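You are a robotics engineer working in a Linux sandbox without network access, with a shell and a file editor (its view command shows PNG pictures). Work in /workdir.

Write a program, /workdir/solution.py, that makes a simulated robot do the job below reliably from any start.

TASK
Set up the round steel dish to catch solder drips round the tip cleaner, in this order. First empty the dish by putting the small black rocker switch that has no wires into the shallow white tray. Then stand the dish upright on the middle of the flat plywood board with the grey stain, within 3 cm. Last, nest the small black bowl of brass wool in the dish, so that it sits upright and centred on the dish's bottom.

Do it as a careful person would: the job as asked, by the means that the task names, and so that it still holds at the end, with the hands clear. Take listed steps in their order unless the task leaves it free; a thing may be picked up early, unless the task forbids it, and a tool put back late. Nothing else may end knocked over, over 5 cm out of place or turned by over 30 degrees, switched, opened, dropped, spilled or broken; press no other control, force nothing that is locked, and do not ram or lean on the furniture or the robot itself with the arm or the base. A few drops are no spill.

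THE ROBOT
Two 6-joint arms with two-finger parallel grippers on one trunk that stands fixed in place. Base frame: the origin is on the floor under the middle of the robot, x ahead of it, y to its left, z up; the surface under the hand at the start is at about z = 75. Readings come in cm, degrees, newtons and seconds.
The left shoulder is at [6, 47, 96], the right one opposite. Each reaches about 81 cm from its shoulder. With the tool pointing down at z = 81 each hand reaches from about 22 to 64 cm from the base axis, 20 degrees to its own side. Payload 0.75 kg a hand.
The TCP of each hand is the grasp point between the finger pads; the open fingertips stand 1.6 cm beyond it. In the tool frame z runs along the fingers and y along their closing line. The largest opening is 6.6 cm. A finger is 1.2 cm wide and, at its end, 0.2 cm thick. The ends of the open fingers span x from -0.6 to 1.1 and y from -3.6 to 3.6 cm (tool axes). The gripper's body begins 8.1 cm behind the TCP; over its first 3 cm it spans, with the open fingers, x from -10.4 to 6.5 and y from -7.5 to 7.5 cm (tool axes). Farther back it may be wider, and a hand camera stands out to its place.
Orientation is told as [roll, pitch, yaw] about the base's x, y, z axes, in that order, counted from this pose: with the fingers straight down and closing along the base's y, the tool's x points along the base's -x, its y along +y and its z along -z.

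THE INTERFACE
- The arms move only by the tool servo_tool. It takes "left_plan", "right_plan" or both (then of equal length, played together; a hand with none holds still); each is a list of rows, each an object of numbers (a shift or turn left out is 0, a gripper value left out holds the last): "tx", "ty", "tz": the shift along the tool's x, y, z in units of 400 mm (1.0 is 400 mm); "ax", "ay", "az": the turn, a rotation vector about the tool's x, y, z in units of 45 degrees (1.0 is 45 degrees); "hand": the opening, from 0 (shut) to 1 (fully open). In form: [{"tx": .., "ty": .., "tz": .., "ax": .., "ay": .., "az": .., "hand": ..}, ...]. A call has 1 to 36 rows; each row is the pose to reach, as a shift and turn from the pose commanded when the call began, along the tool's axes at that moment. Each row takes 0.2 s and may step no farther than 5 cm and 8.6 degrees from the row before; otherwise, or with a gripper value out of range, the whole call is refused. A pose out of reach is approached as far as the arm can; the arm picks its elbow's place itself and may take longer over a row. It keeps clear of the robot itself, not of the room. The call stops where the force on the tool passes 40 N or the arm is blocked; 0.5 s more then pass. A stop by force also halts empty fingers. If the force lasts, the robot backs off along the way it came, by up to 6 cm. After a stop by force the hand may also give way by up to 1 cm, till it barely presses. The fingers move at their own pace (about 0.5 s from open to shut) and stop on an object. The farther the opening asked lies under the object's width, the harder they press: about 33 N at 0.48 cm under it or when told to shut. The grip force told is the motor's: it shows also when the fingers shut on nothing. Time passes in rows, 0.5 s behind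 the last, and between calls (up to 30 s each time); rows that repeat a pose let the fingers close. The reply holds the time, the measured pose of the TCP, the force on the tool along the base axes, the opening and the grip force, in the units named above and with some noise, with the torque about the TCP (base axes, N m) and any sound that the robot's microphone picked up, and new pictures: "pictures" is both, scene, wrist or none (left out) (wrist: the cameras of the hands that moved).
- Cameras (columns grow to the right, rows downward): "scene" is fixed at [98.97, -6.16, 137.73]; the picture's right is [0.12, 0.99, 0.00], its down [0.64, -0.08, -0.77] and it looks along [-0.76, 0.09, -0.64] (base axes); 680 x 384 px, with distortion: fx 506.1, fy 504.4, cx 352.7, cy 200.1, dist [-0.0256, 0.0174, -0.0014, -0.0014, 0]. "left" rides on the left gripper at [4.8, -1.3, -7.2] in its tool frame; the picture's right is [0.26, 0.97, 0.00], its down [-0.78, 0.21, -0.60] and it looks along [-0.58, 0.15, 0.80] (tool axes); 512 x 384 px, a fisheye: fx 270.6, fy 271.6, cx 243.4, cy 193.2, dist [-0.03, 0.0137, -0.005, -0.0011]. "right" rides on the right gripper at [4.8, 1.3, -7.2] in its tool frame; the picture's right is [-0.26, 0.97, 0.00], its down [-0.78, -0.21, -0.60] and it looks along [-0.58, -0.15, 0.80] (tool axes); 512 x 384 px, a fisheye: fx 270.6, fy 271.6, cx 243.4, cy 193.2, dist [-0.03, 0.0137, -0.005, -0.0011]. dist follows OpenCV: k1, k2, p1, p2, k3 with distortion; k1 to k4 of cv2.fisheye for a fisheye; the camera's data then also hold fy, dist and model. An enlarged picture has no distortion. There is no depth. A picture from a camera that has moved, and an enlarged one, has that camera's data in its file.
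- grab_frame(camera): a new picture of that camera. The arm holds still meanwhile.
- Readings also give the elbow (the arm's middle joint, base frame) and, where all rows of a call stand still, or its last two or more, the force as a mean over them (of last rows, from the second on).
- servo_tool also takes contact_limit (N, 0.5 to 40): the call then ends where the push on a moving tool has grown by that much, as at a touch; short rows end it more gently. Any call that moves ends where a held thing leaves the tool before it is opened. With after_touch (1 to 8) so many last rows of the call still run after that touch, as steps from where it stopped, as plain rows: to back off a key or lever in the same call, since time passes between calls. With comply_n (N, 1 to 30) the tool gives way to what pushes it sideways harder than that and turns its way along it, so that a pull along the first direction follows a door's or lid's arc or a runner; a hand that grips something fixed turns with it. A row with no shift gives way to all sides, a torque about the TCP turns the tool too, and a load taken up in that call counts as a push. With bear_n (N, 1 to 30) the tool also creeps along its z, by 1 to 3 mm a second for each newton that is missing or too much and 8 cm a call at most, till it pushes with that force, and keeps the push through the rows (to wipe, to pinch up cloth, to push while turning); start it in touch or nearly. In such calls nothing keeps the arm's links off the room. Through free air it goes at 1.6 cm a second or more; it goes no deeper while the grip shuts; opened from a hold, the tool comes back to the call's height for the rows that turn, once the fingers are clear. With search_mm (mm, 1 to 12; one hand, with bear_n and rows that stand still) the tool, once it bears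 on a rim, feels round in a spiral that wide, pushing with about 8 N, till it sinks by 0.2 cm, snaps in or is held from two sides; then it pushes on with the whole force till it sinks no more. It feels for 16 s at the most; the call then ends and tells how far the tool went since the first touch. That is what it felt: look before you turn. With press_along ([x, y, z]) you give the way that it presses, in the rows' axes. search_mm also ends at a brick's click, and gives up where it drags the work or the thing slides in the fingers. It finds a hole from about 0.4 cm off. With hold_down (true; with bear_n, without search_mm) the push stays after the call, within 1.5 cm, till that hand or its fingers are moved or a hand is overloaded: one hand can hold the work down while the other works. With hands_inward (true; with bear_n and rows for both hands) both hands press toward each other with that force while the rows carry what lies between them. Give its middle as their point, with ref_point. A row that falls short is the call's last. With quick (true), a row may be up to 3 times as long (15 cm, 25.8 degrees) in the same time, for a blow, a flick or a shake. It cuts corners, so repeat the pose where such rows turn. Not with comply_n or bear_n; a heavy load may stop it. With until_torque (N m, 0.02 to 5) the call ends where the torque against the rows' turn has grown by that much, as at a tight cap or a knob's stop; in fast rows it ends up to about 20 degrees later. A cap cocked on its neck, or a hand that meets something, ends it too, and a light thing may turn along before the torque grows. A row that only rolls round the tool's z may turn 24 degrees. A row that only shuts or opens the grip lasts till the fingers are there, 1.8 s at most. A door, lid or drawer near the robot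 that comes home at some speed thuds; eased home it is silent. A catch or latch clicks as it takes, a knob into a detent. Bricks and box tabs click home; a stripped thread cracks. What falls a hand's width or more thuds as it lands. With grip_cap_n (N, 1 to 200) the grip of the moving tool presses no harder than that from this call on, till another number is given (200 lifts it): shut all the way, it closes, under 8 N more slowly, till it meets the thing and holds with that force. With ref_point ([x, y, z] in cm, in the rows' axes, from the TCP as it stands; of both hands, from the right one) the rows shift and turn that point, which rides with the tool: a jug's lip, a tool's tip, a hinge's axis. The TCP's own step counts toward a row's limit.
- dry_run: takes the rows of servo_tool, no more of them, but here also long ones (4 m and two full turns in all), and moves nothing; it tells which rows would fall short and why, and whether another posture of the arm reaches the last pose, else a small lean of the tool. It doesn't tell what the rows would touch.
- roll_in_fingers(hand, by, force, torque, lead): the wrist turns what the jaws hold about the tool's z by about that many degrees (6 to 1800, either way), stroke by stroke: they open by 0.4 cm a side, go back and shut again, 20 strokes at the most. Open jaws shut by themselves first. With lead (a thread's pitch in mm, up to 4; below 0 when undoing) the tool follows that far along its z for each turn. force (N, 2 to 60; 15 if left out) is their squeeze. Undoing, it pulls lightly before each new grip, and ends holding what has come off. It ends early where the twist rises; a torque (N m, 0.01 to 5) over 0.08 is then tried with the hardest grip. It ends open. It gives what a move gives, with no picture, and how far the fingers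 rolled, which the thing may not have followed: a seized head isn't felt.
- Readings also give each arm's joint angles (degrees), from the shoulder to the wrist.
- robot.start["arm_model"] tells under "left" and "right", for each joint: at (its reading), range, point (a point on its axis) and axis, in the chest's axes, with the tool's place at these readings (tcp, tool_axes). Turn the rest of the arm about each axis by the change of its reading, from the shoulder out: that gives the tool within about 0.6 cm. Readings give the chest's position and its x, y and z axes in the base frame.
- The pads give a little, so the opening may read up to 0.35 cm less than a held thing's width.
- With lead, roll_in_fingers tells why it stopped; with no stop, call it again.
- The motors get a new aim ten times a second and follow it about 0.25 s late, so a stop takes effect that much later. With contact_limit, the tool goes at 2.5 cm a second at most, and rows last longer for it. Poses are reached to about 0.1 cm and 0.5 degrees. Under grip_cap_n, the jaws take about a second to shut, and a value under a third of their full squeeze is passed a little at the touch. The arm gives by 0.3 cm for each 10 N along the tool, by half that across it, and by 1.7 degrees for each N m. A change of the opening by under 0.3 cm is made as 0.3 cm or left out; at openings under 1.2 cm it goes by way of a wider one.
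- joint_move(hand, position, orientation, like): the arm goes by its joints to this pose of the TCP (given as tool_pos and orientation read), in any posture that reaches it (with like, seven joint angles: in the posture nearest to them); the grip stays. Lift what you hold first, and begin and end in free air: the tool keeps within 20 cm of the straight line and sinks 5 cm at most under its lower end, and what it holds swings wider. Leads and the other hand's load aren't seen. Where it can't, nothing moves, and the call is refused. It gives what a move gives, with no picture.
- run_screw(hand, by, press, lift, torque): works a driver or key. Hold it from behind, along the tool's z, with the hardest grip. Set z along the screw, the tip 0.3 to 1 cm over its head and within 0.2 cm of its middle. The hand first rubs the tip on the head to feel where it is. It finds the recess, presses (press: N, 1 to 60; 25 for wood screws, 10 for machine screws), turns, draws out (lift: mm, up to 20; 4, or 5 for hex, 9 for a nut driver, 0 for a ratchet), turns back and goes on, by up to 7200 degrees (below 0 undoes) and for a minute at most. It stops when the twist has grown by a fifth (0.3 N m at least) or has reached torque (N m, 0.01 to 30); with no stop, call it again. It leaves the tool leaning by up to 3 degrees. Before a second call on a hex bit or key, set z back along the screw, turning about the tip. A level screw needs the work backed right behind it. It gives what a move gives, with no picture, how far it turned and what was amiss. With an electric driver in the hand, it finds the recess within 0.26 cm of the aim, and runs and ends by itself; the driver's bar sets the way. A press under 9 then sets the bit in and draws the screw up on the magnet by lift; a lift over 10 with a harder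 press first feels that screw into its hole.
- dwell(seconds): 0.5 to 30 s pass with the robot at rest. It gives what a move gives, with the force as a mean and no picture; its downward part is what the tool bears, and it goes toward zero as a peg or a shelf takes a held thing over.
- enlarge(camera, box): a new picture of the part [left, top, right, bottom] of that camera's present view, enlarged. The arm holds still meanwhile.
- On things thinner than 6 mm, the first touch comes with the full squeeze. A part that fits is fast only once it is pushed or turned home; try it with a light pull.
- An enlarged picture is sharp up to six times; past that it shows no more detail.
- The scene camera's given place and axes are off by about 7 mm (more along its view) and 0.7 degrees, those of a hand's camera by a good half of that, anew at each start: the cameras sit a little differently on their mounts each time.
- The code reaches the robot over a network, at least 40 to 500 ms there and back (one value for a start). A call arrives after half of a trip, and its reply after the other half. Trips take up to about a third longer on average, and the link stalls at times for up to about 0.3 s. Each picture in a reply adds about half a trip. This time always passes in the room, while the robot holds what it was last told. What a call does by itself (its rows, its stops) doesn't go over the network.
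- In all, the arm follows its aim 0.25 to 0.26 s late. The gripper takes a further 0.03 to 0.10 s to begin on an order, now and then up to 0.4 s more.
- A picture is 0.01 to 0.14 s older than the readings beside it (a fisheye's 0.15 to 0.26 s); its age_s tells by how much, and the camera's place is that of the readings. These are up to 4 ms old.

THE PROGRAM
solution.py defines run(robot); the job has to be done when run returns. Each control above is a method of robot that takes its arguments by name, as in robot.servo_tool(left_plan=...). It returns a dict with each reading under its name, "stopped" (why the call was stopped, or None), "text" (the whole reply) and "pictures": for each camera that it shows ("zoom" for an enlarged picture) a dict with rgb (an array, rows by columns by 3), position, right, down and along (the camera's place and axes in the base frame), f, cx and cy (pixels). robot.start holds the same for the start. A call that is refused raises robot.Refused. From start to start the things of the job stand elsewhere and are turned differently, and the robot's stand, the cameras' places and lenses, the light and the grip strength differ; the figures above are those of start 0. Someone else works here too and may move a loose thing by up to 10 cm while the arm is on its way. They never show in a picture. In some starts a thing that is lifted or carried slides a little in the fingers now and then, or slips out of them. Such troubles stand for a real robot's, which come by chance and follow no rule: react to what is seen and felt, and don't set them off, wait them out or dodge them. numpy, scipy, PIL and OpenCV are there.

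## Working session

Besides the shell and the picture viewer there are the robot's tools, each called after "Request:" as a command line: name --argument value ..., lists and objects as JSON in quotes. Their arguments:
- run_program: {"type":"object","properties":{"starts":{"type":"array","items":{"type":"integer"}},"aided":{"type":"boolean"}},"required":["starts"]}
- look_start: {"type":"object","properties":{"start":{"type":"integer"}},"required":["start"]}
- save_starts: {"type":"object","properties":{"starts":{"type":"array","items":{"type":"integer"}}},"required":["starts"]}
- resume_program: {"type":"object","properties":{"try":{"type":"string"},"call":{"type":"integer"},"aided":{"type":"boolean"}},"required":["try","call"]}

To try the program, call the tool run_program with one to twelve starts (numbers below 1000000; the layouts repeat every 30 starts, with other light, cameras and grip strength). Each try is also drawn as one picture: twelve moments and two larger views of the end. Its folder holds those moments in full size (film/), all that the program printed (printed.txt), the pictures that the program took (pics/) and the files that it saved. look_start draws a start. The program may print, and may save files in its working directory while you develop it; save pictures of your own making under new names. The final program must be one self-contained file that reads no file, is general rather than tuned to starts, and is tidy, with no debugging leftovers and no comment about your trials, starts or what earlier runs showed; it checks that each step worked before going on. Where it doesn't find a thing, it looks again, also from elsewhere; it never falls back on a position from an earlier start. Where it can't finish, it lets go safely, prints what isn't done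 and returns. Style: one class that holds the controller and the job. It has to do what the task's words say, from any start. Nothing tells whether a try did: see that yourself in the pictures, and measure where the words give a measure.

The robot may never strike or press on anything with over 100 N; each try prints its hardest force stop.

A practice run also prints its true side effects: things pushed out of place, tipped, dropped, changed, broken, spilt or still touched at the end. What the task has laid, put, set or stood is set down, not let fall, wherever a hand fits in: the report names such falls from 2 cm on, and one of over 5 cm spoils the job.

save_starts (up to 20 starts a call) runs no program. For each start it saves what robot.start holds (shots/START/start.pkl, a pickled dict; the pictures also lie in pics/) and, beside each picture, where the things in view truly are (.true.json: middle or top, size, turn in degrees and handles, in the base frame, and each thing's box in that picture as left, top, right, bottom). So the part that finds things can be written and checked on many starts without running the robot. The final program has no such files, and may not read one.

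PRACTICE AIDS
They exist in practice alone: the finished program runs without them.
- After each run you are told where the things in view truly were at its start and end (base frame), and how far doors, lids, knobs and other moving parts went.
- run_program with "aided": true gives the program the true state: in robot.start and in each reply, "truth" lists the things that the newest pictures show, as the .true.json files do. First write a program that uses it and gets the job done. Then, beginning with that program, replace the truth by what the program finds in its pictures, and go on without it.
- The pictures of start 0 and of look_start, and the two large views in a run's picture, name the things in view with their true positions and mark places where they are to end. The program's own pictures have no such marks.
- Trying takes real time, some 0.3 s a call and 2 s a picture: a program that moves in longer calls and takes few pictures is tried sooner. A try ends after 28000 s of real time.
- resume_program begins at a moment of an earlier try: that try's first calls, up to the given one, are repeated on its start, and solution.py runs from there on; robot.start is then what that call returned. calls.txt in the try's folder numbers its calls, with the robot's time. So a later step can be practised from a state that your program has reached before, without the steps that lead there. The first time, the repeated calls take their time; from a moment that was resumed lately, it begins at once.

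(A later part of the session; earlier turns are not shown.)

```bash
cd /workdir && wc -l src/*.py && cat src/a_head.py src/b_arm.py
```

```text
  197 src/a_head.py
   58 src/b_arm.py
  121 src/c_move.py
   98 src/d_cam.py
  249 src/e_find.py
  192 src/f_bench.py
  236 src/g_job.py
   97 src/z_dev.py
 1248 total
"""Set up the steel dish to catch solder drips round the tip cleaner.

The switch goes from the dish into the tray, the dish onto the middle of the
board, and the bowl of brass wool into the dish.

Lengths are in cm and angles in degrees. A pose is a 4 x 4 matrix in the base
frame; the pose of a thing is that of the middle of its underside.
"""
from itertools import cycle, product
from types import SimpleNamespace

import cv2
import numpy as np
from scipy.optimize import least_squares, lsq_linear
from scipy.spatial.transform import Rotation

HANDS = ("left", "right")
OTHER = {"left": "right", "right": "left"}
SIDE = {"left": 1, "right": -1}
JOINTS = [0, 1, 3, 4, 5, 6]
UP = np.array([0.0, 0.0, 1.0])
TABLE = 75.0
OPEN = 6.6
HAND = 20.0
STRAIGHTEST = 14.0
BENCH = np.array([45.0, 1.0, TABLE])
BENCH_X = (24.0, 64.0)
QUARTERS = np.array([(x, y, TABLE) for x in (31, 52) for y in (20, -15)])
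WIDE = 20.0

# Where a parked arm's TCP, wrist and elbow are, seen from its shoulder.
PARKED = np.array([(26.0, 0, 6), (26, 0, 26), (12, 0, 27)])

# What goes onto or into what, in this order.
STEPS = {"switch": "tray", "dish": "board", "bowl": "dish"}

# size: the radius or half sides. top, near, floor: the heights of the top edge, of
# the edge that bounds the thing on the camera's side and of its bearing face.
# taper: how much narrower it gets for each cm down. look: how it differs from the
# wooden table. level: the least of that measure just inside its outline. slack: by
# how many times a picture's noise its edges may be off.
THINGS = {
    "board": SimpleNamespace(size=(11.0, 7.5), top=1.8, near=1.8, floor=1.8, taper=0.0,
                             look="light", level=0.8, slack=4.0),
    "tray": SimpleNamespace(size=(5.5, 4.25), top=1.6, near=1.55, floor=0.4, taper=0.3,
                            look="grey", level=0.2, slack=4.0),
    "dish": SimpleNamespace(size=(5.47,), top=4.1, near=4.1, floor=0.4, taper=0.19,
                            look="grey", level=0.1, slack=4.0),
    "bowl": SimpleNamespace(size=(3.0,), top=2.8, near=0.0, floor=2.8, taper=0.0,
                            look="dark", level=-0.6, slack=2.0),
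    "switch": SimpleNamespace(size=(1.16,), top=2.0, near=0.7, floor=2.0, taper=0.18,
                              look="dark", level=-0.45, slack=2.0),
}
MOUTH = SimpleNamespace(size=(2.92,), top=2.8, near=2.8, taper=0.0, look="brass", level=1.2)
WIRE = SimpleNamespace(look="detail")

# The tilts and headings at which to look for a fallen bowl; its outline is alike from both ends.
FALLEN = [(tip, yaw) for tip, count in ((90, 32), (105, 24), (120, 24), (135, 18), (150, 12), (165, 6), (180, 1))
          for yaw in np.arange(0, 180 if tip == 90 else 360, 360 / count)]

# What turns the bowl over in its own frame, and the tilts at which to let go of it when it is held
# from its top, its side or its underside; from these it settles a quarter turn nearer upright.
FLIP = np.array([[1.0, 0, 0, 0], [0, -1, 0, 0], [0, 0, -1, MOUTH.top], [0, 0, 0, 1]])
LET_GO = [(0,), (35, 45, 55), (90, 104)]

# The opening that goes round each thing, the force that holds it, and the
# openings that show it to be held.
GRIPS = {
    "switch": SimpleNamespace(opening=3.2, force=12, held=(1.2, 2.7)),
    "dish": SimpleNamespace(opening=2.6, force=200, held=(0.06, 1.2)),
    "bowl": SimpleNamespace(opening=OPEN, force=20, held=(2.0, 6.4)),
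}
CONTRAST = 0.12

# How far short of a grasp the hand stops to look.
APPROACH = (10, 4.5, 2.5, 0)

# How far off centre the dish and the bowl may stand.
CENTRED = {"dish": 1.8, "bowl": 0.55}

# A place that both hands reach, the cost of setting a thing down there on its
# way, and the cost from which on a pose can't be taken.
BETWEEN = np.array([41.0, 0.0, TABLE])
DETOUR = 6.0
HOPELESS = 16.0

# What each hand looks at to calibrate, how far short of it, and with what roll.
STATIONS = {
    "left": [("tray", 6, 0), ("board", 26, -35), ("dish", 6, 35), ("dish", 30, 0), ("bowl", 6, -20)],
    "right": [("board", 22, 0), ("bowl", 6, 35), ("dish", 32, -35), ("dish", 6, 0), ("board", 6, 20)],
}

# How far the joints' zeros and the scene camera's pose may be off.
JOINT_DOUBT = np.array([1.2, 0.4, 0.4, 3.0, 1.0, 3.0])
SCENE_DOUBT = np.array([1.0, 1.0, 1.0, 0.7, 0.7, 0.7])

# Friction holds each joint this far behind its aim. The shoulder's lag grows with
# its angle: the table gives angles, and the lag there while it falls and rises.
LAG = np.array([0.1, 0.0, 0.15, 0.12, 0.17, 0.15])
SHOULDER_LAG = ([-10, 19, 40, 60], [-0.9, -1.2, -2.2, -2.4], [0.8, 0.8, 0.3, 0.25])

# The point between the pads that grips, in the tool's frame.
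PADS = np.array([0.25, 0.0, 0.7])

# The open finger on the tool's +y side: the edges that the hand's camera sees,
# and corners that enclose its blade and its root.
FINGER_EDGES = [
    ((1.587, 5.049, -1.989), (0.890, 3.700, 1.352), 14),
    ((0.601, 3.300, 1.692), (0.101, 3.300, 1.698), 5),
    ((-0.245, 3.326, 1.414), (-1.788, 3.738, -2.996), 16),
]
FINGER_TIP = [(-0.15, 3.3, 1.7), (0.85, 3.3, 1.7), (0.85, 3.55, 1.7), (-0.15, 3.55, 1.7)]
FINGER_MIDDLE = [(-1.8, 3.75, -3.0), (-1.8, 5.45, -3.0), (2.0, 4.0, -3.0), (1.85, 5.45, -3.0)]
FINGER_ROOT = [(2.2, 4.2, -4.4), (2.2, 6.6, -4.4), (-1.8, 4.4, -7.5), (-1.8, 7.2, -7.5)]

# The gripper's body and its camera, as the middles and half sides of boxes.
BODY = [((0, 0, -9.0), (3.0, 7.5, 2.0)), ((-2, 0, -11.0), (8.5, 3.0, 4.0))]
CORNERS = np.array(np.meshgrid([-1, 1], [-1, 1], [-1, 1])).reshape(3, -1).T


def frame(shift=(0, 0, 0), turn=(0, 0, 0)):
    """The pose with this place and this rotation vector."""
    pose = np.eye(4)
    pose[:3, :3] = cv2.Rodrigues(np.radians(np.array(turn, float)))[0]
    pose[:3, 3] = shift
    return pose


def nudged(pose, change):
    """The pose shifted, and turned about its own place, along the base axes."""
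    result = frame(turn=change[3:]) @ pose
    result[:3, 3] = pose[:3, 3] + change[:3]
    return result


def difference(pose, start):
    """The change that nudges start into pose."""
    turn = Rotation.from_matrix(pose[:3, :3] @ start[:3, :3].T).as_rotvec(degrees=True)
    return np.r_[pose[:3, 3] - start[:3, 3], turn]


def apply(pose, points):
    return np.asarray(points, float) @ pose[:3, :3].T + pose[:3, 3]


def pointing(point, heading, lean, roll=0.0):
    """The tool's pose with the fingers down, leaning towards heading."""
    return frame(point, heading * UP) @ frame(turn=(0, 180 - lean, 0)) @ frame(turn=roll * UP)


def tilt(pose):
    return np.degrees(np.arccos(np.clip(pose[2, 2], -1, 1)))


def quarters(grasp):
    """0 for a grasp from a thing's top, 1 for one from its side and 2 for one from its underside."""
    return 1 + round(grasp[2, 2])


def unit(vectors):
    return vectors / (np.linalg.norm(vectors, axis=-1, keepdims=True) + 1e-9)


def filled(corners):
    """Points spread through the convex body with these corners."""
    first, second = np.triu_indices(len(corners), 1)
    shares = np.linspace(0, 1, 7)[:, None, None]
    return (corners[first] * shares + corners[second] * (1 - shares)).reshape(-1, 3)


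def sample(image, pixels):
    pixels = np.clip(pixels, -1e4, 1e4).astype(np.float32)
    return cv2.remap(image, pixels, None, cv2.INTER_LINEAR)


def nearest(image, pixels):
    cells = np.clip(np.rint(pixels), 0, np.subtract(image.shape[::-1], 1)).astype(int)
    return image[cells[..., 1], cells[..., 0]]


class DripCatcher:
    """Controller and job."""

    def __init__(self, robot):
        self.robot = robot
        self.reading = robot.start
        self.arms = {hand: self.read_arm(hand) for hand in HANDS}
        self.rest = {hand: self.parking(hand) for hand in HANDS}
        self.way = {hand: np.zeros(6) for hand in HANDS}
        self.aim = {hand: self.told_pose(hand) for hand in HANDS}
        self.mount = {hand: np.eye(4) for hand in HANDS}
        self.error = {camera: np.zeros(6) for camera in HANDS + ("scene",)}
        self.place = {}
        self.held = {}
        self.done = set()
        self.dropped = set()

    # ------------------------------------------------------------ arm model

    def read_arm(self, hand):
        model = self.robot.start["arm_model"][hand]
        chest = np.array(self.robot.start["chest position"])
        axes = np.array(model["axis"])[JOINTS]
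        tool = frame(chest + model["tcp"])
        tool[:3, :3] = Rotation.from_matrix(np.array(model["tool_axes"]).T).as_matrix()
        limits = np.array(model["range"])[JOINTS] + [1.0, -1.0]
        limits[2, 0] = STRAIGHTEST
        return SimpleNamespace(
            at=np.array(model["at"])[JOINTS], limits=limits.T,
            axes=axes / np.linalg.norm(axes, axis=1, keepdims=True),
            points=np.array(model["point"])[JOINTS] + chest, tool=tool)

    def angles(self, hand):
        return np.array(self.reading[hand + "_joint angles"])[JOINTS]

    def forward(self, hand, angles):
        """The tool's pose at these joint angles, and the joints' axes and places."""
        arm, link, axes, points = self.arms[hand], np.eye(4), [], []
        for axis, point, angle in zip(arm.axes, arm.points, angles - arm.at):
            axes.append(link[:3, :3] @ axis)
            points.append(apply(link, point))
            joint = frame(turn=axis * angle)
            joint[:3, 3] = point - joint[:3, :3] @ point
            link = link @ joint
        return link @ arm.tool, np.array(axes), np.array(points)

    def inverse(self, hand, goal, angles):
        """The joint angles near the given ones that bring the tool closest to goal."""
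        for _ in range(30):
            pose, axes, points = self.forward(hand, angles)
            jacobian = np.c_[np.radians(np.cross(axes, pose[:3, 3] - points)), axes]
            bounds = np.clip(self.arms[hand].limits - angles, -20, 20)
            step = lsq_linear(jacobian.T, difference(goal, pose), bounds, "bvls").x
            angles = angles + step
            if np.abs(step).max() < 0.005:
                break
        return angles

    def told_pose(self, hand):
        pose = frame(self.reading[hand + "_tool_pos"])
        turn = Rotation.from_euler("xyz", self.reading[hand + "_orientation"], degrees=True)
        pose[:3, :3] = turn.as_matrix() @ np.diag([-1.0, 1.0, -1.0])
        return pose

    def correction(self, hand, angles, error):
        """What takes a told pose to the true one if the joint readings are off by error."""
        true, told = self.forward(hand, angles + error)[0], self.forward(hand, angles)[0]
        return true @ np.linalg.inv(told)

    def tool(self, hand):
        return self.correction(hand, self.angles(hand), self.error[hand]) @ self.told_pose(hand)

    def opening(self, hand):
        return self.reading[hand + "_grip_width"]
```

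```bash
cd /workdir && cat src/c_move.py src/d_cam.py
```

```text
    # --------------------------------------------------------------- motion

    @staticmethod
    def lag(angles, way):
        """How far the joints trail their aims after moving this way (1 up, -1 down)."""
        falling, rising = (np.interp(angles[1], SHOULDER_LAG[0], lags) for lags in SHOULDER_LAG[1:])
        lag = LAG * way
        lag[1] = np.interp(way[1], [-1, 1], [falling, rising])
        return lag

    def follow(self, hand, poses):
        """Run the tool through these poses, leading each joint by its lag. False if stopped."""
        error, angles, way, aims = self.error[hand], self.angles(hand), self.way[hand], [self.aim[hand]]
        offset = difference(aims[0], self.forward(hand, angles + self.lag(angles, way))[0])
        for pose in poses:
            step = self.inverse(hand, pose, angles + error) - error - angles
            step[np.abs(step) < np.where(step * way > 0, 0.02, 0.1)] = 0
            angles, way = angles + step, np.where(step == 0, way, np.sign(step))
            aim = nudged(self.forward(hand, angles + self.lag(angles, way))[0], offset)
            last, stride = aims[-1], difference(aim, aims[-1])
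            count = int(max(np.linalg.norm(stride[:3]) / 4, np.linalg.norm(stride[3:]) / 7)) + 1
            aims += [nudged(last, stride * (part + 1) / count) for part in range(count)]
        self.way[hand] = way
        return self.send(hand, aims[1:])

    def send(self, hand, aims):
        for first in range(0, len(aims), 36):
            origin, rows = np.linalg.inv(self.aim[hand]), []
            for aim in aims[first:first + 36]:
                values = difference(origin @ aim, np.eye(4)) / [40, 40, 40, 45, 45, 45]
                rows.append(dict(zip(("tx", "ty", "tz", "ax", "ay", "az"), values.tolist())))
            self.reading, self.aim[hand] = self.robot.servo_tool(**{hand + "_plan": rows}), aim
            if self.reading["stopped"] or "out of reach" in self.reading["text"]:
                self.aim[hand], self.way[hand] = self.told_pose(hand), np.zeros(6)
                return False
        return True

    def line(self, hand, goal, pace):
        """Poses from here to goal that start and end gently, at most pace (cm) apart."""
        start = self.tool(hand)
        change = difference(goal, start)
        length = max(np.linalg.norm(change[:3]), np.linalg.norm(change[3:]) / 2.5)
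        share = np.linspace(0, 1, int(1.5 * length / pace) + 3)[1:]
        return [nudged(start, change * s * s * (3 - 2 * s)) for s in share]

    def trim(self, hand, goal, depth=0.2):
        """Close in on goal by swinging the wrist alone, which moves most finely."""
        for _ in range(6):
            tool = self.tool(hand)
            x, y, z = apply(np.linalg.inv(tool), goal[:3, 3])
            if np.hypot(x, y) < 0.1 and abs(z) < depth:
                return True
            swing = frame(-HAND * UP, np.degrees([-y, x, 0]) / HAND) @ frame(HAND * UP)
            pose = tool @ swing if abs(z) < depth and np.hypot(x, y) < 0.6 else goal
            if np.linalg.norm([x, y, z]) > 1.5 or not self.follow(hand, [pose] * 2):
                return False
        return np.linalg.norm(self.tool(hand)[:3, 3] - goal[:3, 3]) < 2 * depth

    def move(self, hand, goal, pace=2.0):
        return self.follow(hand, self.line(hand, goal, pace))

    def grip(self, hand, width, force=200):
        rows = [{"hand": width / OPEN}] * 2
        self.reading = self.robot.servo_tool(**{hand + "_plan": rows}, grip_cap_n=force)

    def strain(self, hand, pose):
        """How awkward a pose is for an arm: about 0 when easy, over 10 when out of reach."""
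        arm = self.arms[hand]
        upper, fore, tool = np.linalg.norm(
            np.diff(np.vstack([arm.points[[1, 2, 4]], arm.tool[:3, 3]]), axis=0), axis=1)
        x, y, z = apply(pose, -tool * UP) - arm.points[1]
        span = np.linalg.norm([x, y, z])
        inner = np.array([span ** 2 + upper ** 2 - fore ** 2, span ** 2 + fore ** 2 - upper ** 2])
        inner = np.arccos(np.minimum(inner / (2 * span * np.array([upper, fore])), 1.0))
        lift, slope = np.degrees(inner + np.arcsin(z / span) * np.array([1, -1]))
        heading = frame(turn=np.degrees(np.arctan2(y, x)) * UP)
        ahead, aside, above = (heading @ frame(turn=(0, slope, 0)))[:3, :3].T @ pose[:3, 2]
        bend, twist = np.degrees([np.arccos(ahead), np.arctan2(aside, -above)])
        roll = np.degrees(np.arccos(np.clip(-heading[:3, 0] @ pose[:3, 0], -1, 1)))
        slack = upper + fore - span
        excess = [(3.3 - slack) / 0.7, (6 - slack) / 3, (15 - lift) / 2, (22 - bend) / 8,
                  (bend - 105) / 5, abs(twist) / 50, roll / 150, (roll - 105) / 10]
        return (np.maximum(excess, 0) ** 2).sum()

    def heading(self, hand, point):
        x, y, _ = point - self.arms[hand].points[1]
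        return np.degrees(np.arctan2(y, x))

    def withdraw(self, hand):
        """Draw the hand back along its fingers till it is above all things."""
        tool = self.tool(hand)
        if tool[2, 3] < TABLE + 10:
            self.move(hand, tool @ frame(UP * (TABLE + 11 - tool[2, 3]) / min(tool[2, 2], -0.6)), 0.8)

    def parking(self, hand):
        """The pose at rest in which an arm hides least of the bench from the scene camera."""
        eye, options = np.array(self.robot.start["pictures"]["scene"]["position"]), []
        sights = unit(filled(BENCH + 1.5 * (QUARTERS - BENCH)) - eye)
        for heading in -SIDE[hand] * np.array([40, 80, 0]):
            arm = apply(frame(self.arms[hand].points[1], heading * UP), PARKED)
            room = np.linalg.norm(np.cross(filled(arm)[:, None] - eye, sights), axis=-1).min(axis=0)
            options.append((np.mean(room < 8) + 0.03 * (abs(heading) != 40), pointing(arm[0], heading, 0)))
        return min(options, key=lambda option: option[0])[1]

    def park(self, hand):
        """Take the hand out of the other's and the cameras' way."""
        self.withdraw(hand)
        if np.linalg.norm((self.tool(hand) - self.rest[hand])[:3, 3]) > 3:
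            self.move(hand, self.rest[hand], 2.5)

    def look_at(self, hand, point, short=6, roll=0):
        """Take a picture of point from high up, with the wrist that much short of it."""
        self.park(OTHER[hand])
        self.withdraw(hand)
        shoulder, heading = self.arms[hand].points[1], self.heading(hand, point)
        distance = np.linalg.norm((point - shoulder)[:2])
        out = np.clip(distance - short, 28, 52)
        lean = np.clip(np.degrees(np.arctan2(distance - 4 - out, 37)), 0, 28)
        wrist = apply(frame([*shoulder[:2], TABLE + 37], heading * UP), [out, 0, 0])
        self.move(hand, pointing(wrist, heading, lean, roll) @ frame(HAND * UP), 2.5)
        return self.look(hand)
    # -------------------------------------------------------------- cameras

    def make_view(self, camera, picture):
        """A picture with its camera's pose, its colour measures and its usable pixels."""
        told = frame(picture["position"])
        told[:3, :3] = Rotation.from_matrix(
            np.c_[picture["right"], picture["down"], picture["along"]]).as_matrix()
        view = SimpleNamespace(
            camera=camera, told=told, model=picture.get("model"), dist=picture.get("dist"),
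            focal=np.array([picture["f"], picture.get("fy", picture["f"])]),
            centre=np.array([picture["cx"], picture["cy"]]),
            angles=self.angles(camera) if camera in HANDS else None)
        view.pose = self.camera_pose(view, self.error[camera])

        red, green, blue = cv2.split(cv2.GaussianBlur(picture["rgb"].astype(np.float32), (0, 0), 0.8))
        wood = (red > 60) & (green < 0.92 * red) & (blue < 0.8 * green)
        wood = wood if wood.mean() > 0.01 else red > 0
        level, tint = np.median(red[wood]), np.median(blue[wood] / red[wood])
        red, blue = red / level, blue / level
        grey, shade = blue - tint * red, np.log(red + blue + 0.2)
        view.looks = {"dark": -red, "grey": grey, "light": red - 2 * np.maximum(grey - 0.1, 0),
                      "brass": (red - blue) / (red + blue + 0.05) - np.log(blue + 0.03) / 2,
                      "detail": shade - cv2.GaussianBlur(shade, (0, 0), 4)}
        view.wood = ((grey < 0.15 * red) & (red > 0.3)).astype(np.float32)

        free = (picture["rgb"].max(axis=2) > 2).astype(np.uint8)
        free = cv2.morphologyEx(free, cv2.MORPH_CLOSE, np.ones((15, 15)))
        view.free = cv2.erode(free, np.ones((7, 7)), borderValue=0).astype(np.float32)
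        return self.masked(view, self.robot_parts(camera))

    def masked(self, view, parts):
        """The view without the pixels that these convex point sets cover."""
        hidden = np.zeros(view.free.shape, np.uint8)
        for part in parts:
            if (apply(np.linalg.inv(view.pose), part)[:, 2] > -3).all():
                pixels = np.clip(self.project(view, part), -3000, 3000).astype(np.int32)
                cv2.fillConvexPoly(hidden, cv2.convexHull(pixels), 1)
        free = view.free * (cv2.dilate(hidden, np.ones((7, 7))) == 0)
        return SimpleNamespace(**{**vars(view), "free": free})

    def camera_pose(self, view, error):
        if view.camera == "scene":
            return nudged(view.told, error)
        return self.correction(view.camera, view.angles, error) @ view.told @ self.mount[view.camera]

    @staticmethod
    def hand_parts(opening):
        """Convex point sets in the tool's frame: four for the fingers, then the body."""
        fingers = [np.add(FINGER_MIDDLE + end, [0, (opening - OPEN) / 2, 0]) * [1, side, 1]
                   for end in (FINGER_TIP, FINGER_ROOT) for side in (1, -1)]
        return [filled(part) for part in fingers + [CORNERS * half + middle for middle, half in BODY]]

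    def robot_parts(self, camera):
        """Convex point sets that enclose what of the robot may block this camera."""
        if camera in HANDS:
            return [apply(self.tool(camera), part) for part in self.hand_parts(self.opening(camera))[:4]]
        parts = []
        for hand in HANDS:
            tool = self.tool(hand)
            joints = self.forward(hand, self.angles(hand) + self.error[hand])[2][[1, 2, 4]]
            joints = np.vstack([joints, apply(tool, -12 * UP)])[:, None] + 3.5 * CORNERS
            parts += [apply(tool, part) for part in self.hand_parts(self.opening(hand))]
            parts += [np.vstack(link) for link in zip(joints, joints[1:])]
        return parts

    @staticmethod
    def project(view, points, pose=None):
        pose = view.pose if pose is None else pose
        x, y, z = np.moveaxis((points - pose[:3, 3]) @ pose[:3, :3], -1, 0)
        k = view.dist
        if view.model == "fisheye":
            radius = np.hypot(x, y) + 1e-9
            angle = np.arctan2(radius, z)
            bent = np.polyval([k[3], k[2], k[1], k[0], 1], np.minimum(angle, 1.3) ** 2)
            a, b = x * angle * bent / radius, y * angle * bent / radius
        else:
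            a, b = x / np.maximum(z, 1e-3), y / np.maximum(z, 1e-3)
            if k is not None:
                r2 = a * a + b * b
                bent = 1 + r2 * (k[0] + r2 * (k[1] + r2 * k[4]))
                a, b = (a * bent + 2 * k[2] * a * b + k[3] * (r2 + 2 * a * a),
                        b * bent + 2 * k[3] * a * b + k[2] * (r2 + 2 * b * b))
        return np.stack([a, b], axis=-1) * view.focal + view.centre

    def look(self, camera):
        return self.make_view(camera, self.robot.grab_frame(camera=camera)["pictures"][camera])

    def zoom(self, centre, reach):
        """The scene camera's enlarged view of what lies within reach of centre."""
        angle = np.radians(np.arange(0, 360, 15))
        ring = centre + reach * np.c_[np.cos(angle), np.sin(angle), 0 * angle]
        whole = self.make_view("scene", self.robot.start["pictures"]["scene"])
        pixels, size = self.project(whole, np.vstack([ring, ring + 4 * UP])), whole.free.shape[::-1]
        low = np.clip(pixels.min(axis=0), 0, np.subtract(size, 40))
        high = np.clip(pixels.max(axis=0), low + 39, size)
        reply = self.robot.enlarge(camera="scene", box=[int(value) for value in (*low, *high)])
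        return self.make_view("scene", reply["pictures"]["zoom"])
```

```bash
cd /workdir && cat src/e_find.py
```

```text
    # ------------------------------------------------------- finding things

    @staticmethod
    def footprint(thing):
        """Points round a thing's outline, and the outward direction at each."""
        size = thing.size
        if len(size) == 1:
            angle = np.radians(np.arange(0, 360, 5))
            outward = np.c_[np.cos(angle), np.sin(angle), 0 * angle]
            return size[0] * outward, outward
        along = np.tile(np.linspace(-0.8, 0.8, 14), 4)[:, None]
        outward = np.repeat([[1.0, 0, 0], [0, 1, 0], [-1, 0, 0], [0, -1, 0]], 14, axis=0)
        return (outward + along * np.cross(UP, outward)) * [*size, 0], outward

    def body(self, name):
        """Points round a thing's top and underside."""
        thing, (points, outward) = THINGS[name], self.footprint(THINGS[name])
        return np.vstack([points + thing.top * UP, points - thing.taper * thing.top * outward])

    def shape(self, view, name, pose):
        """What to look for: from close by, and against the steel, the bowl shows by its mouth."""
        if name != "bowl":
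            return THINGS[name]
        eye = apply(np.linalg.inv(pose), view.pose[:3, 3])
        close = np.linalg.norm(eye) < 23
        if tilt(pose) > 12:
            return MOUTH if close and unit(eye)[2] > 0.5 else WIRE
        return MOUTH if close or "dish" in self.bearers(name, pose[:3, 3]) else THINGS[name]

    def outline(self, view, thing, pose):
        """The edge points of a thing that bound it in this view, and their tangents."""
        eye = apply(np.linalg.inv(pose), view.pose[:3, 3])
        if thing is WIRE:
            points, tangents, shown = self.wire(eye)
            return points[shown], tangents[shown]
        points, outward = self.footprint(thing)
        far = points + thing.top * UP
        near = points - thing.taper * (thing.top - thing.near) * outward + thing.near * UP
        if len(thing.size) == 2:
            facing = ((eye - points) * outward).sum(axis=1, keepdims=True) > 0
            return np.where(facing, near, far), np.cross(UP, outward)
        rings = np.vstack([far, near])
        pixels = self.project(view, apply(pose, rings)).astype(np.float32)
        hull = cv2.convexHull(pixels, clockwise=True, returnPoints=False)[:, 0]
        hull = np.r_[hull, hull[0]]
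        run = np.r_[0, np.cumsum(np.linalg.norm(np.diff(rings[hull], axis=0), axis=1))]
        stops = np.linspace(0, run[-1], 72, endpoint=False)
        points = np.column_stack([np.interp(stops, run, axis) for axis in rings[hull].T])
        return points, np.roll(points, -1, axis=0) - np.roll(points, 1, axis=0)

    def detect(self, view, name, centre, reach):
        """The standing pose within reach of centre whose outline the picture bears out best."""
        thing, cell = self.shape(view, name, frame(centre)), 0.2
        rim, count = int(np.linalg.norm(thing.size) / cell) + 2, 2 * int(reach / cell) + 1
        steps = cell * np.arange(-(count // 2) - rim, count // 2 + rim + 1)
        x, y = np.meshgrid(centre[0] + steps, centre[1] + steps, indexing="ij")
        layers = []
        for height in (thing.top, thing.near):
            pixels = self.project(view, np.dstack([x, y, 0 * x + centre[2] + height]))
            plan = cv2.GaussianBlur(sample(view.looks[thing.look], pixels), (0, 0), 1.0)
            slope = np.array(np.gradient(-plan)) * (cv2.dilate(plan, np.ones((5, 5))) > thing.level)
            if name == "tray":
                slope *= cv2.dilate(sample(view.wood, pixels), np.ones((13, 13)))
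            free = cv2.erode(sample(view.free, pixels), np.ones((3, 3)))
            layers.append((slope * free / np.maximum(np.hypot(*slope), 0.25 * CONTRAST), free))
        maps = []
        for angle in np.radians(np.arange(0, 360, 5)):
            c, s = np.float32(np.cos(angle)), np.float32(np.sin(angle))
            far, near = (np.array([c * slope[0] + s * slope[1], free]) for slope, free in layers)
            maps.append(np.where((view.pose[0, 3] - x) * c + (view.pose[1, 3] - y) * s > 0, near, far))

        points, outward = self.footprint(thing)
        best, known = (-1.0, frame(centre)), self.place.get(name, frame())
        x, y = x[rim:-rim, rim:-rim], y[rim:-rim, rim:-rim]
        allowed = (x > BENCH_X[0]) & (x < BENCH_X[1]) if len(thing.size) == 2 else 1
        for turn in range(-90, 90, 5) if len(thing.size) == 2 else [0]:
            yaw = turn + np.degrees(np.arctan2(known[1, 0], known[0, 0]))
            cells = np.rint(apply(frame(turn=yaw * UP), points) / cell).astype(int) + rim
            ways = np.rint((np.degrees(np.arctan2(outward[:, 1], outward[:, 0])) + yaw) / 5).astype(int)
            total = sum(maps[way % 72][:, i:i + count, j:j + count] for (i, j, _), way in zip(cells, ways))
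            score = total[0] / (np.maximum(total[1], 0.4 * len(points)) + 0.1 * len(points)) * 1.1
            score = score * allowed - (name in self.place) * abs(turn) / 900
            if score.max() > best[0]:
                spot = score.argmax()
                best = (score.max(), frame([x.flat[spot], y.flat[spot], centre[2]], yaw * UP))
        return best

    def wire(self, eyes):
        """The bowl's edges and their tangents, and which show from these places in its frame."""
        thing, (ring, outward) = THINGS["bowl"], self.footprint(THINGS["bowl"])
        ring, outward, top = ring[::2], outward[::2], thing.top * UP
        facing = ((eyes - ring) * outward).sum(axis=-1) > 0
        grazing = facing != np.roll(facing, 1, axis=-1)
        between = (ring + np.roll(ring, 1, axis=0)) / 2
        points = [ring, ring + top] + [between + share * top for share in (0.2, 0.4, 0.6, 0.8)]
        tangents = [np.cross(UP, outward)] * 2 + [UP + 0 * ring] * 4
        shown = [facing | (eyes[..., 2] < 0), facing | (eyes[..., 2] > thing.top)] + [grazing] * 4
        return np.vstack(points), np.vstack(tangents), np.concatenate(shown, axis=-1)

    def detect_fallen(self, view, centre, reach):
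        """Poses of the bowl within reach of centre, at any tilt, with the likeliest first."""
        steps = np.arange(-reach, reach + 0.1, 0.35)
        spots = centre + np.stack(np.meshgrid(steps, steps, 0), axis=-1).reshape(-1, 3)
        spots = spots[(spots[:, 0] > BENCH_X[0]) & (spots[:, 0] < BENCH_X[1])]
        spots[:, 2] = self.floor("bowl", spots)
        dark = cv2.GaussianBlur(view.looks["dark"], (0, 0), 2) > -0.7
        core = self.project(view, spots[:, None] + 2.2 * UP + 0.6 * CORNERS)
        spots = spots[nearest(dark * view.free, core).mean(axis=1) > 0.7]
        down, right = np.gradient(cv2.GaussianBlur(view.looks["detail"], (0, 0), 1.3))
        slope = right + 1j * down
        slope = slope ** 2 / (np.abs(slope) ** 2 + (0.1 * CONTRAST) ** 2) * view.free
        options, inside = [], 0.8 * self.body("bowl")[::6] + 0.3 * UP
        for tip, yaw in FALLEN if len(spots) else []:
            pose = self.resting("bowl", frame(turn=yaw * UP) @ frame(turn=(0, tip, 0)))
            points, tangents, shown = self.wire(apply(np.linalg.inv(pose), view.pose[:3, 3] - spots[:, None]))
            spot, edge = np.nonzero(shown)
            pixels, ahead = (self.project(view, apply(pose, line)[edge] + spots[spot])
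                             for line in (points, points + 0.01 * tangents))
            along = (ahead - pixels) @ [1, 1j]
            score = np.bincount(spot, -(nearest(slope, pixels) * along.conj() ** 2).real / np.abs(along))
            score /= np.bincount(spot, np.abs(along))
            score *= nearest(dark, self.project(view, apply(pose, inside) + spots[:, None])).mean(axis=1) ** 2
            options.append((score.max(), frame(spots[score.argmax()]) @ pose))
        return [pose for _, pose in sorted(options, key=lambda option: -option[0])]

    def right_way_round(self, view, pose):
        """Whether the bowl's wool or smooth bottom shows as this pose has it; None if neither does."""
        eye = unit(apply(np.linalg.inv(pose), view.pose[:3, 3]) - MOUTH.top / 2 * UP)
        points = filled(0.6 * self.footprint(MOUTH)[0][::9]) + (eye[2] > 0) * (MOUTH.top - 0.3) * UP
        pixels = self.project(view, apply(pose, points))[None]
        free = sample(view.free, pixels) > 0.99
        if abs(eye[2]) < 0.3 or free.mean() < 0.3:
            return None
        rough, grey = (sample(view.looks[look], pixels)[free] for look in ("detail", "grey"))
        if eye[2] > 0:
            return bool(np.median(np.abs(rough)) > 0.05 and np.median(grey) < 0.08)
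        return bool(np.percentile(np.abs(rough), 80) < 0.075)

    def stained(self, view, pose):
        """Whether the board's grey stain shows where this pose has its middle."""
        thing, greys = THINGS["board"], []
        for share in (0.15, 0.8):
            pixels = self.project(view, apply(pose, share * self.footprint(thing)[0] + thing.top * UP))
            greys.append(np.median(nearest(view.looks["grey"] * view.free, pixels)))
        return greys[0] - greys[1] > 0.04

    def trace(self, view, look, pose, points, tangents, width):
        """The picture's edges within width (cm) of these outline points."""
        places = apply(pose, points)
        pixels = self.project(view, places)
        along = self.project(view, apply(pose, points + 0.01 * tangents)) - pixels
        across = along[:, ::-1] * [-1, 1] / np.linalg.norm(along, axis=1, keepdims=True)
        scale = view.focal[0] / np.linalg.norm(places.mean(axis=0) - view.pose[:3, 3])
        width = max(width * scale, 1.5)
        steps = np.arange(-width - 2, width + 2.01, 0.25)
        lines = pixels[:, None] + steps[:, None] * across[:, None]
        profile = sample(view.looks[look], lines)
        free = sample(view.free, lines) > 0.99
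        fall = (profile[:, :-10] - profile[:, 10:]) * (free[:, :-10] & free[:, 10:])
        steps, fall = steps[5:-5], np.abs(fall) if look == "detail" else fall
        peak = (np.minimum(fall, 4 * CONTRAST) + 0.1 * fall) * np.exp(-0.5 * (steps / width) ** 2)
        close = np.abs(steps - steps[peak.argmax(axis=1), None]) <= 2
        strength = (fall * close).max(axis=1)
        weight = np.maximum(fall * close - 0.6 * strength[:, None], 0) + 1e-9
        edges = pixels + across * (weight @ steps / weight.sum(axis=1))[:, None]
        seen = free[:, len(steps) // 2 - 3:len(steps) // 2 + 14].all(axis=1)
        found = seen & (strength > 0.35 * CONTRAST)
        if look == "grey":  # a missing edge tells nothing against the pale floor
            seen &= found | (nearest(view.looks[look], pixels + scale * across) < 2 * CONTRAST)
        return SimpleNamespace(view=view, points=points[found], edges=edges[found], across=across[found],
                               seen=seen.mean(), share=1 / len(points), noise=0.3 + 0.015 * scale)

    def misfit(self, trace, pose, camera=None):
        pixels = self.project(trace.view, apply(pose, trace.points), camera)
        return ((pixels - trace.edges) * trace.across).sum(axis=1) / trace.noise

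    def fit(self, view, look, outline, guess, doubt, widths, pivot=None, slack=2.0):
        """Fit an outline to the view's edges; doubt tells how far guess may be off about pivot."""
        pivot = frame(guess[:3, 3]) if pivot is None else pivot
        change, offset = np.zeros(6), np.linalg.inv(pivot) @ guess

        def moved(change):
            return pivot @ frame(change[:3], change[3:]) @ offset

        def residuals(change):
            edge = self.misfit(trace, moved(change))
            return np.r_[np.sign(edge) * np.sqrt(np.log1p(edge ** 2)), 2 * change / doubt]

        for width in widths:
            trace = self.trace(view, look, moved(change), *outline(moved(change)), width)
            change = least_squares(residuals, change, method="lm", x_scale=doubt, ftol=1e-4).x
        pose = moved(change)
        agreed = (np.abs(self.misfit(trace, pose)) < slack).sum() * trace.share
        return SimpleNamespace(pose=pose, trace=trace, seen=trace.seen, support=agreed / max(trace.seen, 0.4))

    def fit_thing(self, view, name, guess, doubt, widths=(0.6, 0.3, 0.15), pivot=None):
        thing = self.shape(view, name, guess)
        found = self.fit(view, thing.look, lambda pose: self.outline(view, thing, pose),
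                         guess, np.array(doubt, float), widths, pivot, THINGS[name].slack)
        if name == "bowl" and self.right_way_round(view, found.pose) is False:
            found.support = 0.0
        return found

    def fit_mount(self, view):
        """Find how a hand's camera sits on its mount from the outline of the open fingers."""
        points, tangents = [], []
        for side in (1, -1):
            for start, end, count in FINGER_EDGES:
                line = np.linspace(start, end, count) + [0, (self.opening(view.camera) - OPEN) / 2, 0]
                points.append(line * [1, side, 1])
                tangents.append(np.gradient(line, axis=0) * [side, 1, side])
        to_camera = np.linalg.inv(view.pose) @ self.tool(view.camera)
        points, tangents = apply(to_camera, np.vstack(points)), np.vstack(tangents) @ to_camera[:3, :3].T
        bare = SimpleNamespace(**{**vars(view), "pose": np.eye(4), "free": np.ones_like(view.free)})

        along = self.project(bare, points + 0.01 * tangents) - self.project(bare, points)
        across = 3 * along[:, ::-1] * [-1, 1] / np.linalg.norm(along, axis=1, keepdims=True)
        shifts = np.stack(np.meshgrid(*[np.linspace(-1, 1, 21)] * 3), axis=-1).reshape(-1, 1, 3)
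        pixels, light = self.project(bare, points + shifts), np.log(0.07 - view.looks["dark"])
        score = (sample(light, pixels + across) - sample(light, pixels - across)).mean(axis=1)
        found = self.fit(bare, "dark", lambda _: (points, tangents), frame(shifts[score.argmax(), 0]),
                         np.full(6, 0.4), widths=(0.3, 0.15, 0.1))
        if found.support > 0.6:
            self.mount[view.camera] = self.mount[view.camera] @ np.linalg.inv(found.pose)
            view.pose = self.camera_pose(view, self.error[view.camera])

    def calibrate(self, traces):
        """Adjust the joints' zeros, the scene camera and the things' places till all traces agree."""
        views = {id(trace.view): trace.view for group in traces.values() for trace in group}
        doubt = np.r_[JOINT_DOUBT, JOINT_DOUBT, SCENE_DOUBT, np.tile([5.0, 5.0, 20.0], len(traces))]

        def unpack(values):
            changes = zip(traces, values[18:].reshape(-1, 3))
            return (dict(zip(self.error, values[:18].reshape(3, 6))),
                    {name: nudged(self.place[name], np.r_[x, y, 0, 0, 0, yaw]) for name, (x, y, yaw) in changes})

        def residuals(values):
            errors, poses = unpack(values)
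            eyes = {key: self.camera_pose(view, errors[view.camera]) for key, view in views.items()}
            edges = [self.misfit(trace, poses[name], eyes[id(trace.view)])
                     for name, group in traces.items() for trace in group]
            return np.r_[np.concatenate(edges) / 3, values / doubt]

        values = np.zeros(len(doubt))
        for loss, scale in (("soft_l1", 4.0), ("cauchy", 1.0)):
            values = least_squares(residuals, values, loss=loss, f_scale=scale, x_scale=doubt,
                                   ftol=1e-3, max_nfev=20).x
        self.error, self.place = unpack(values)
```

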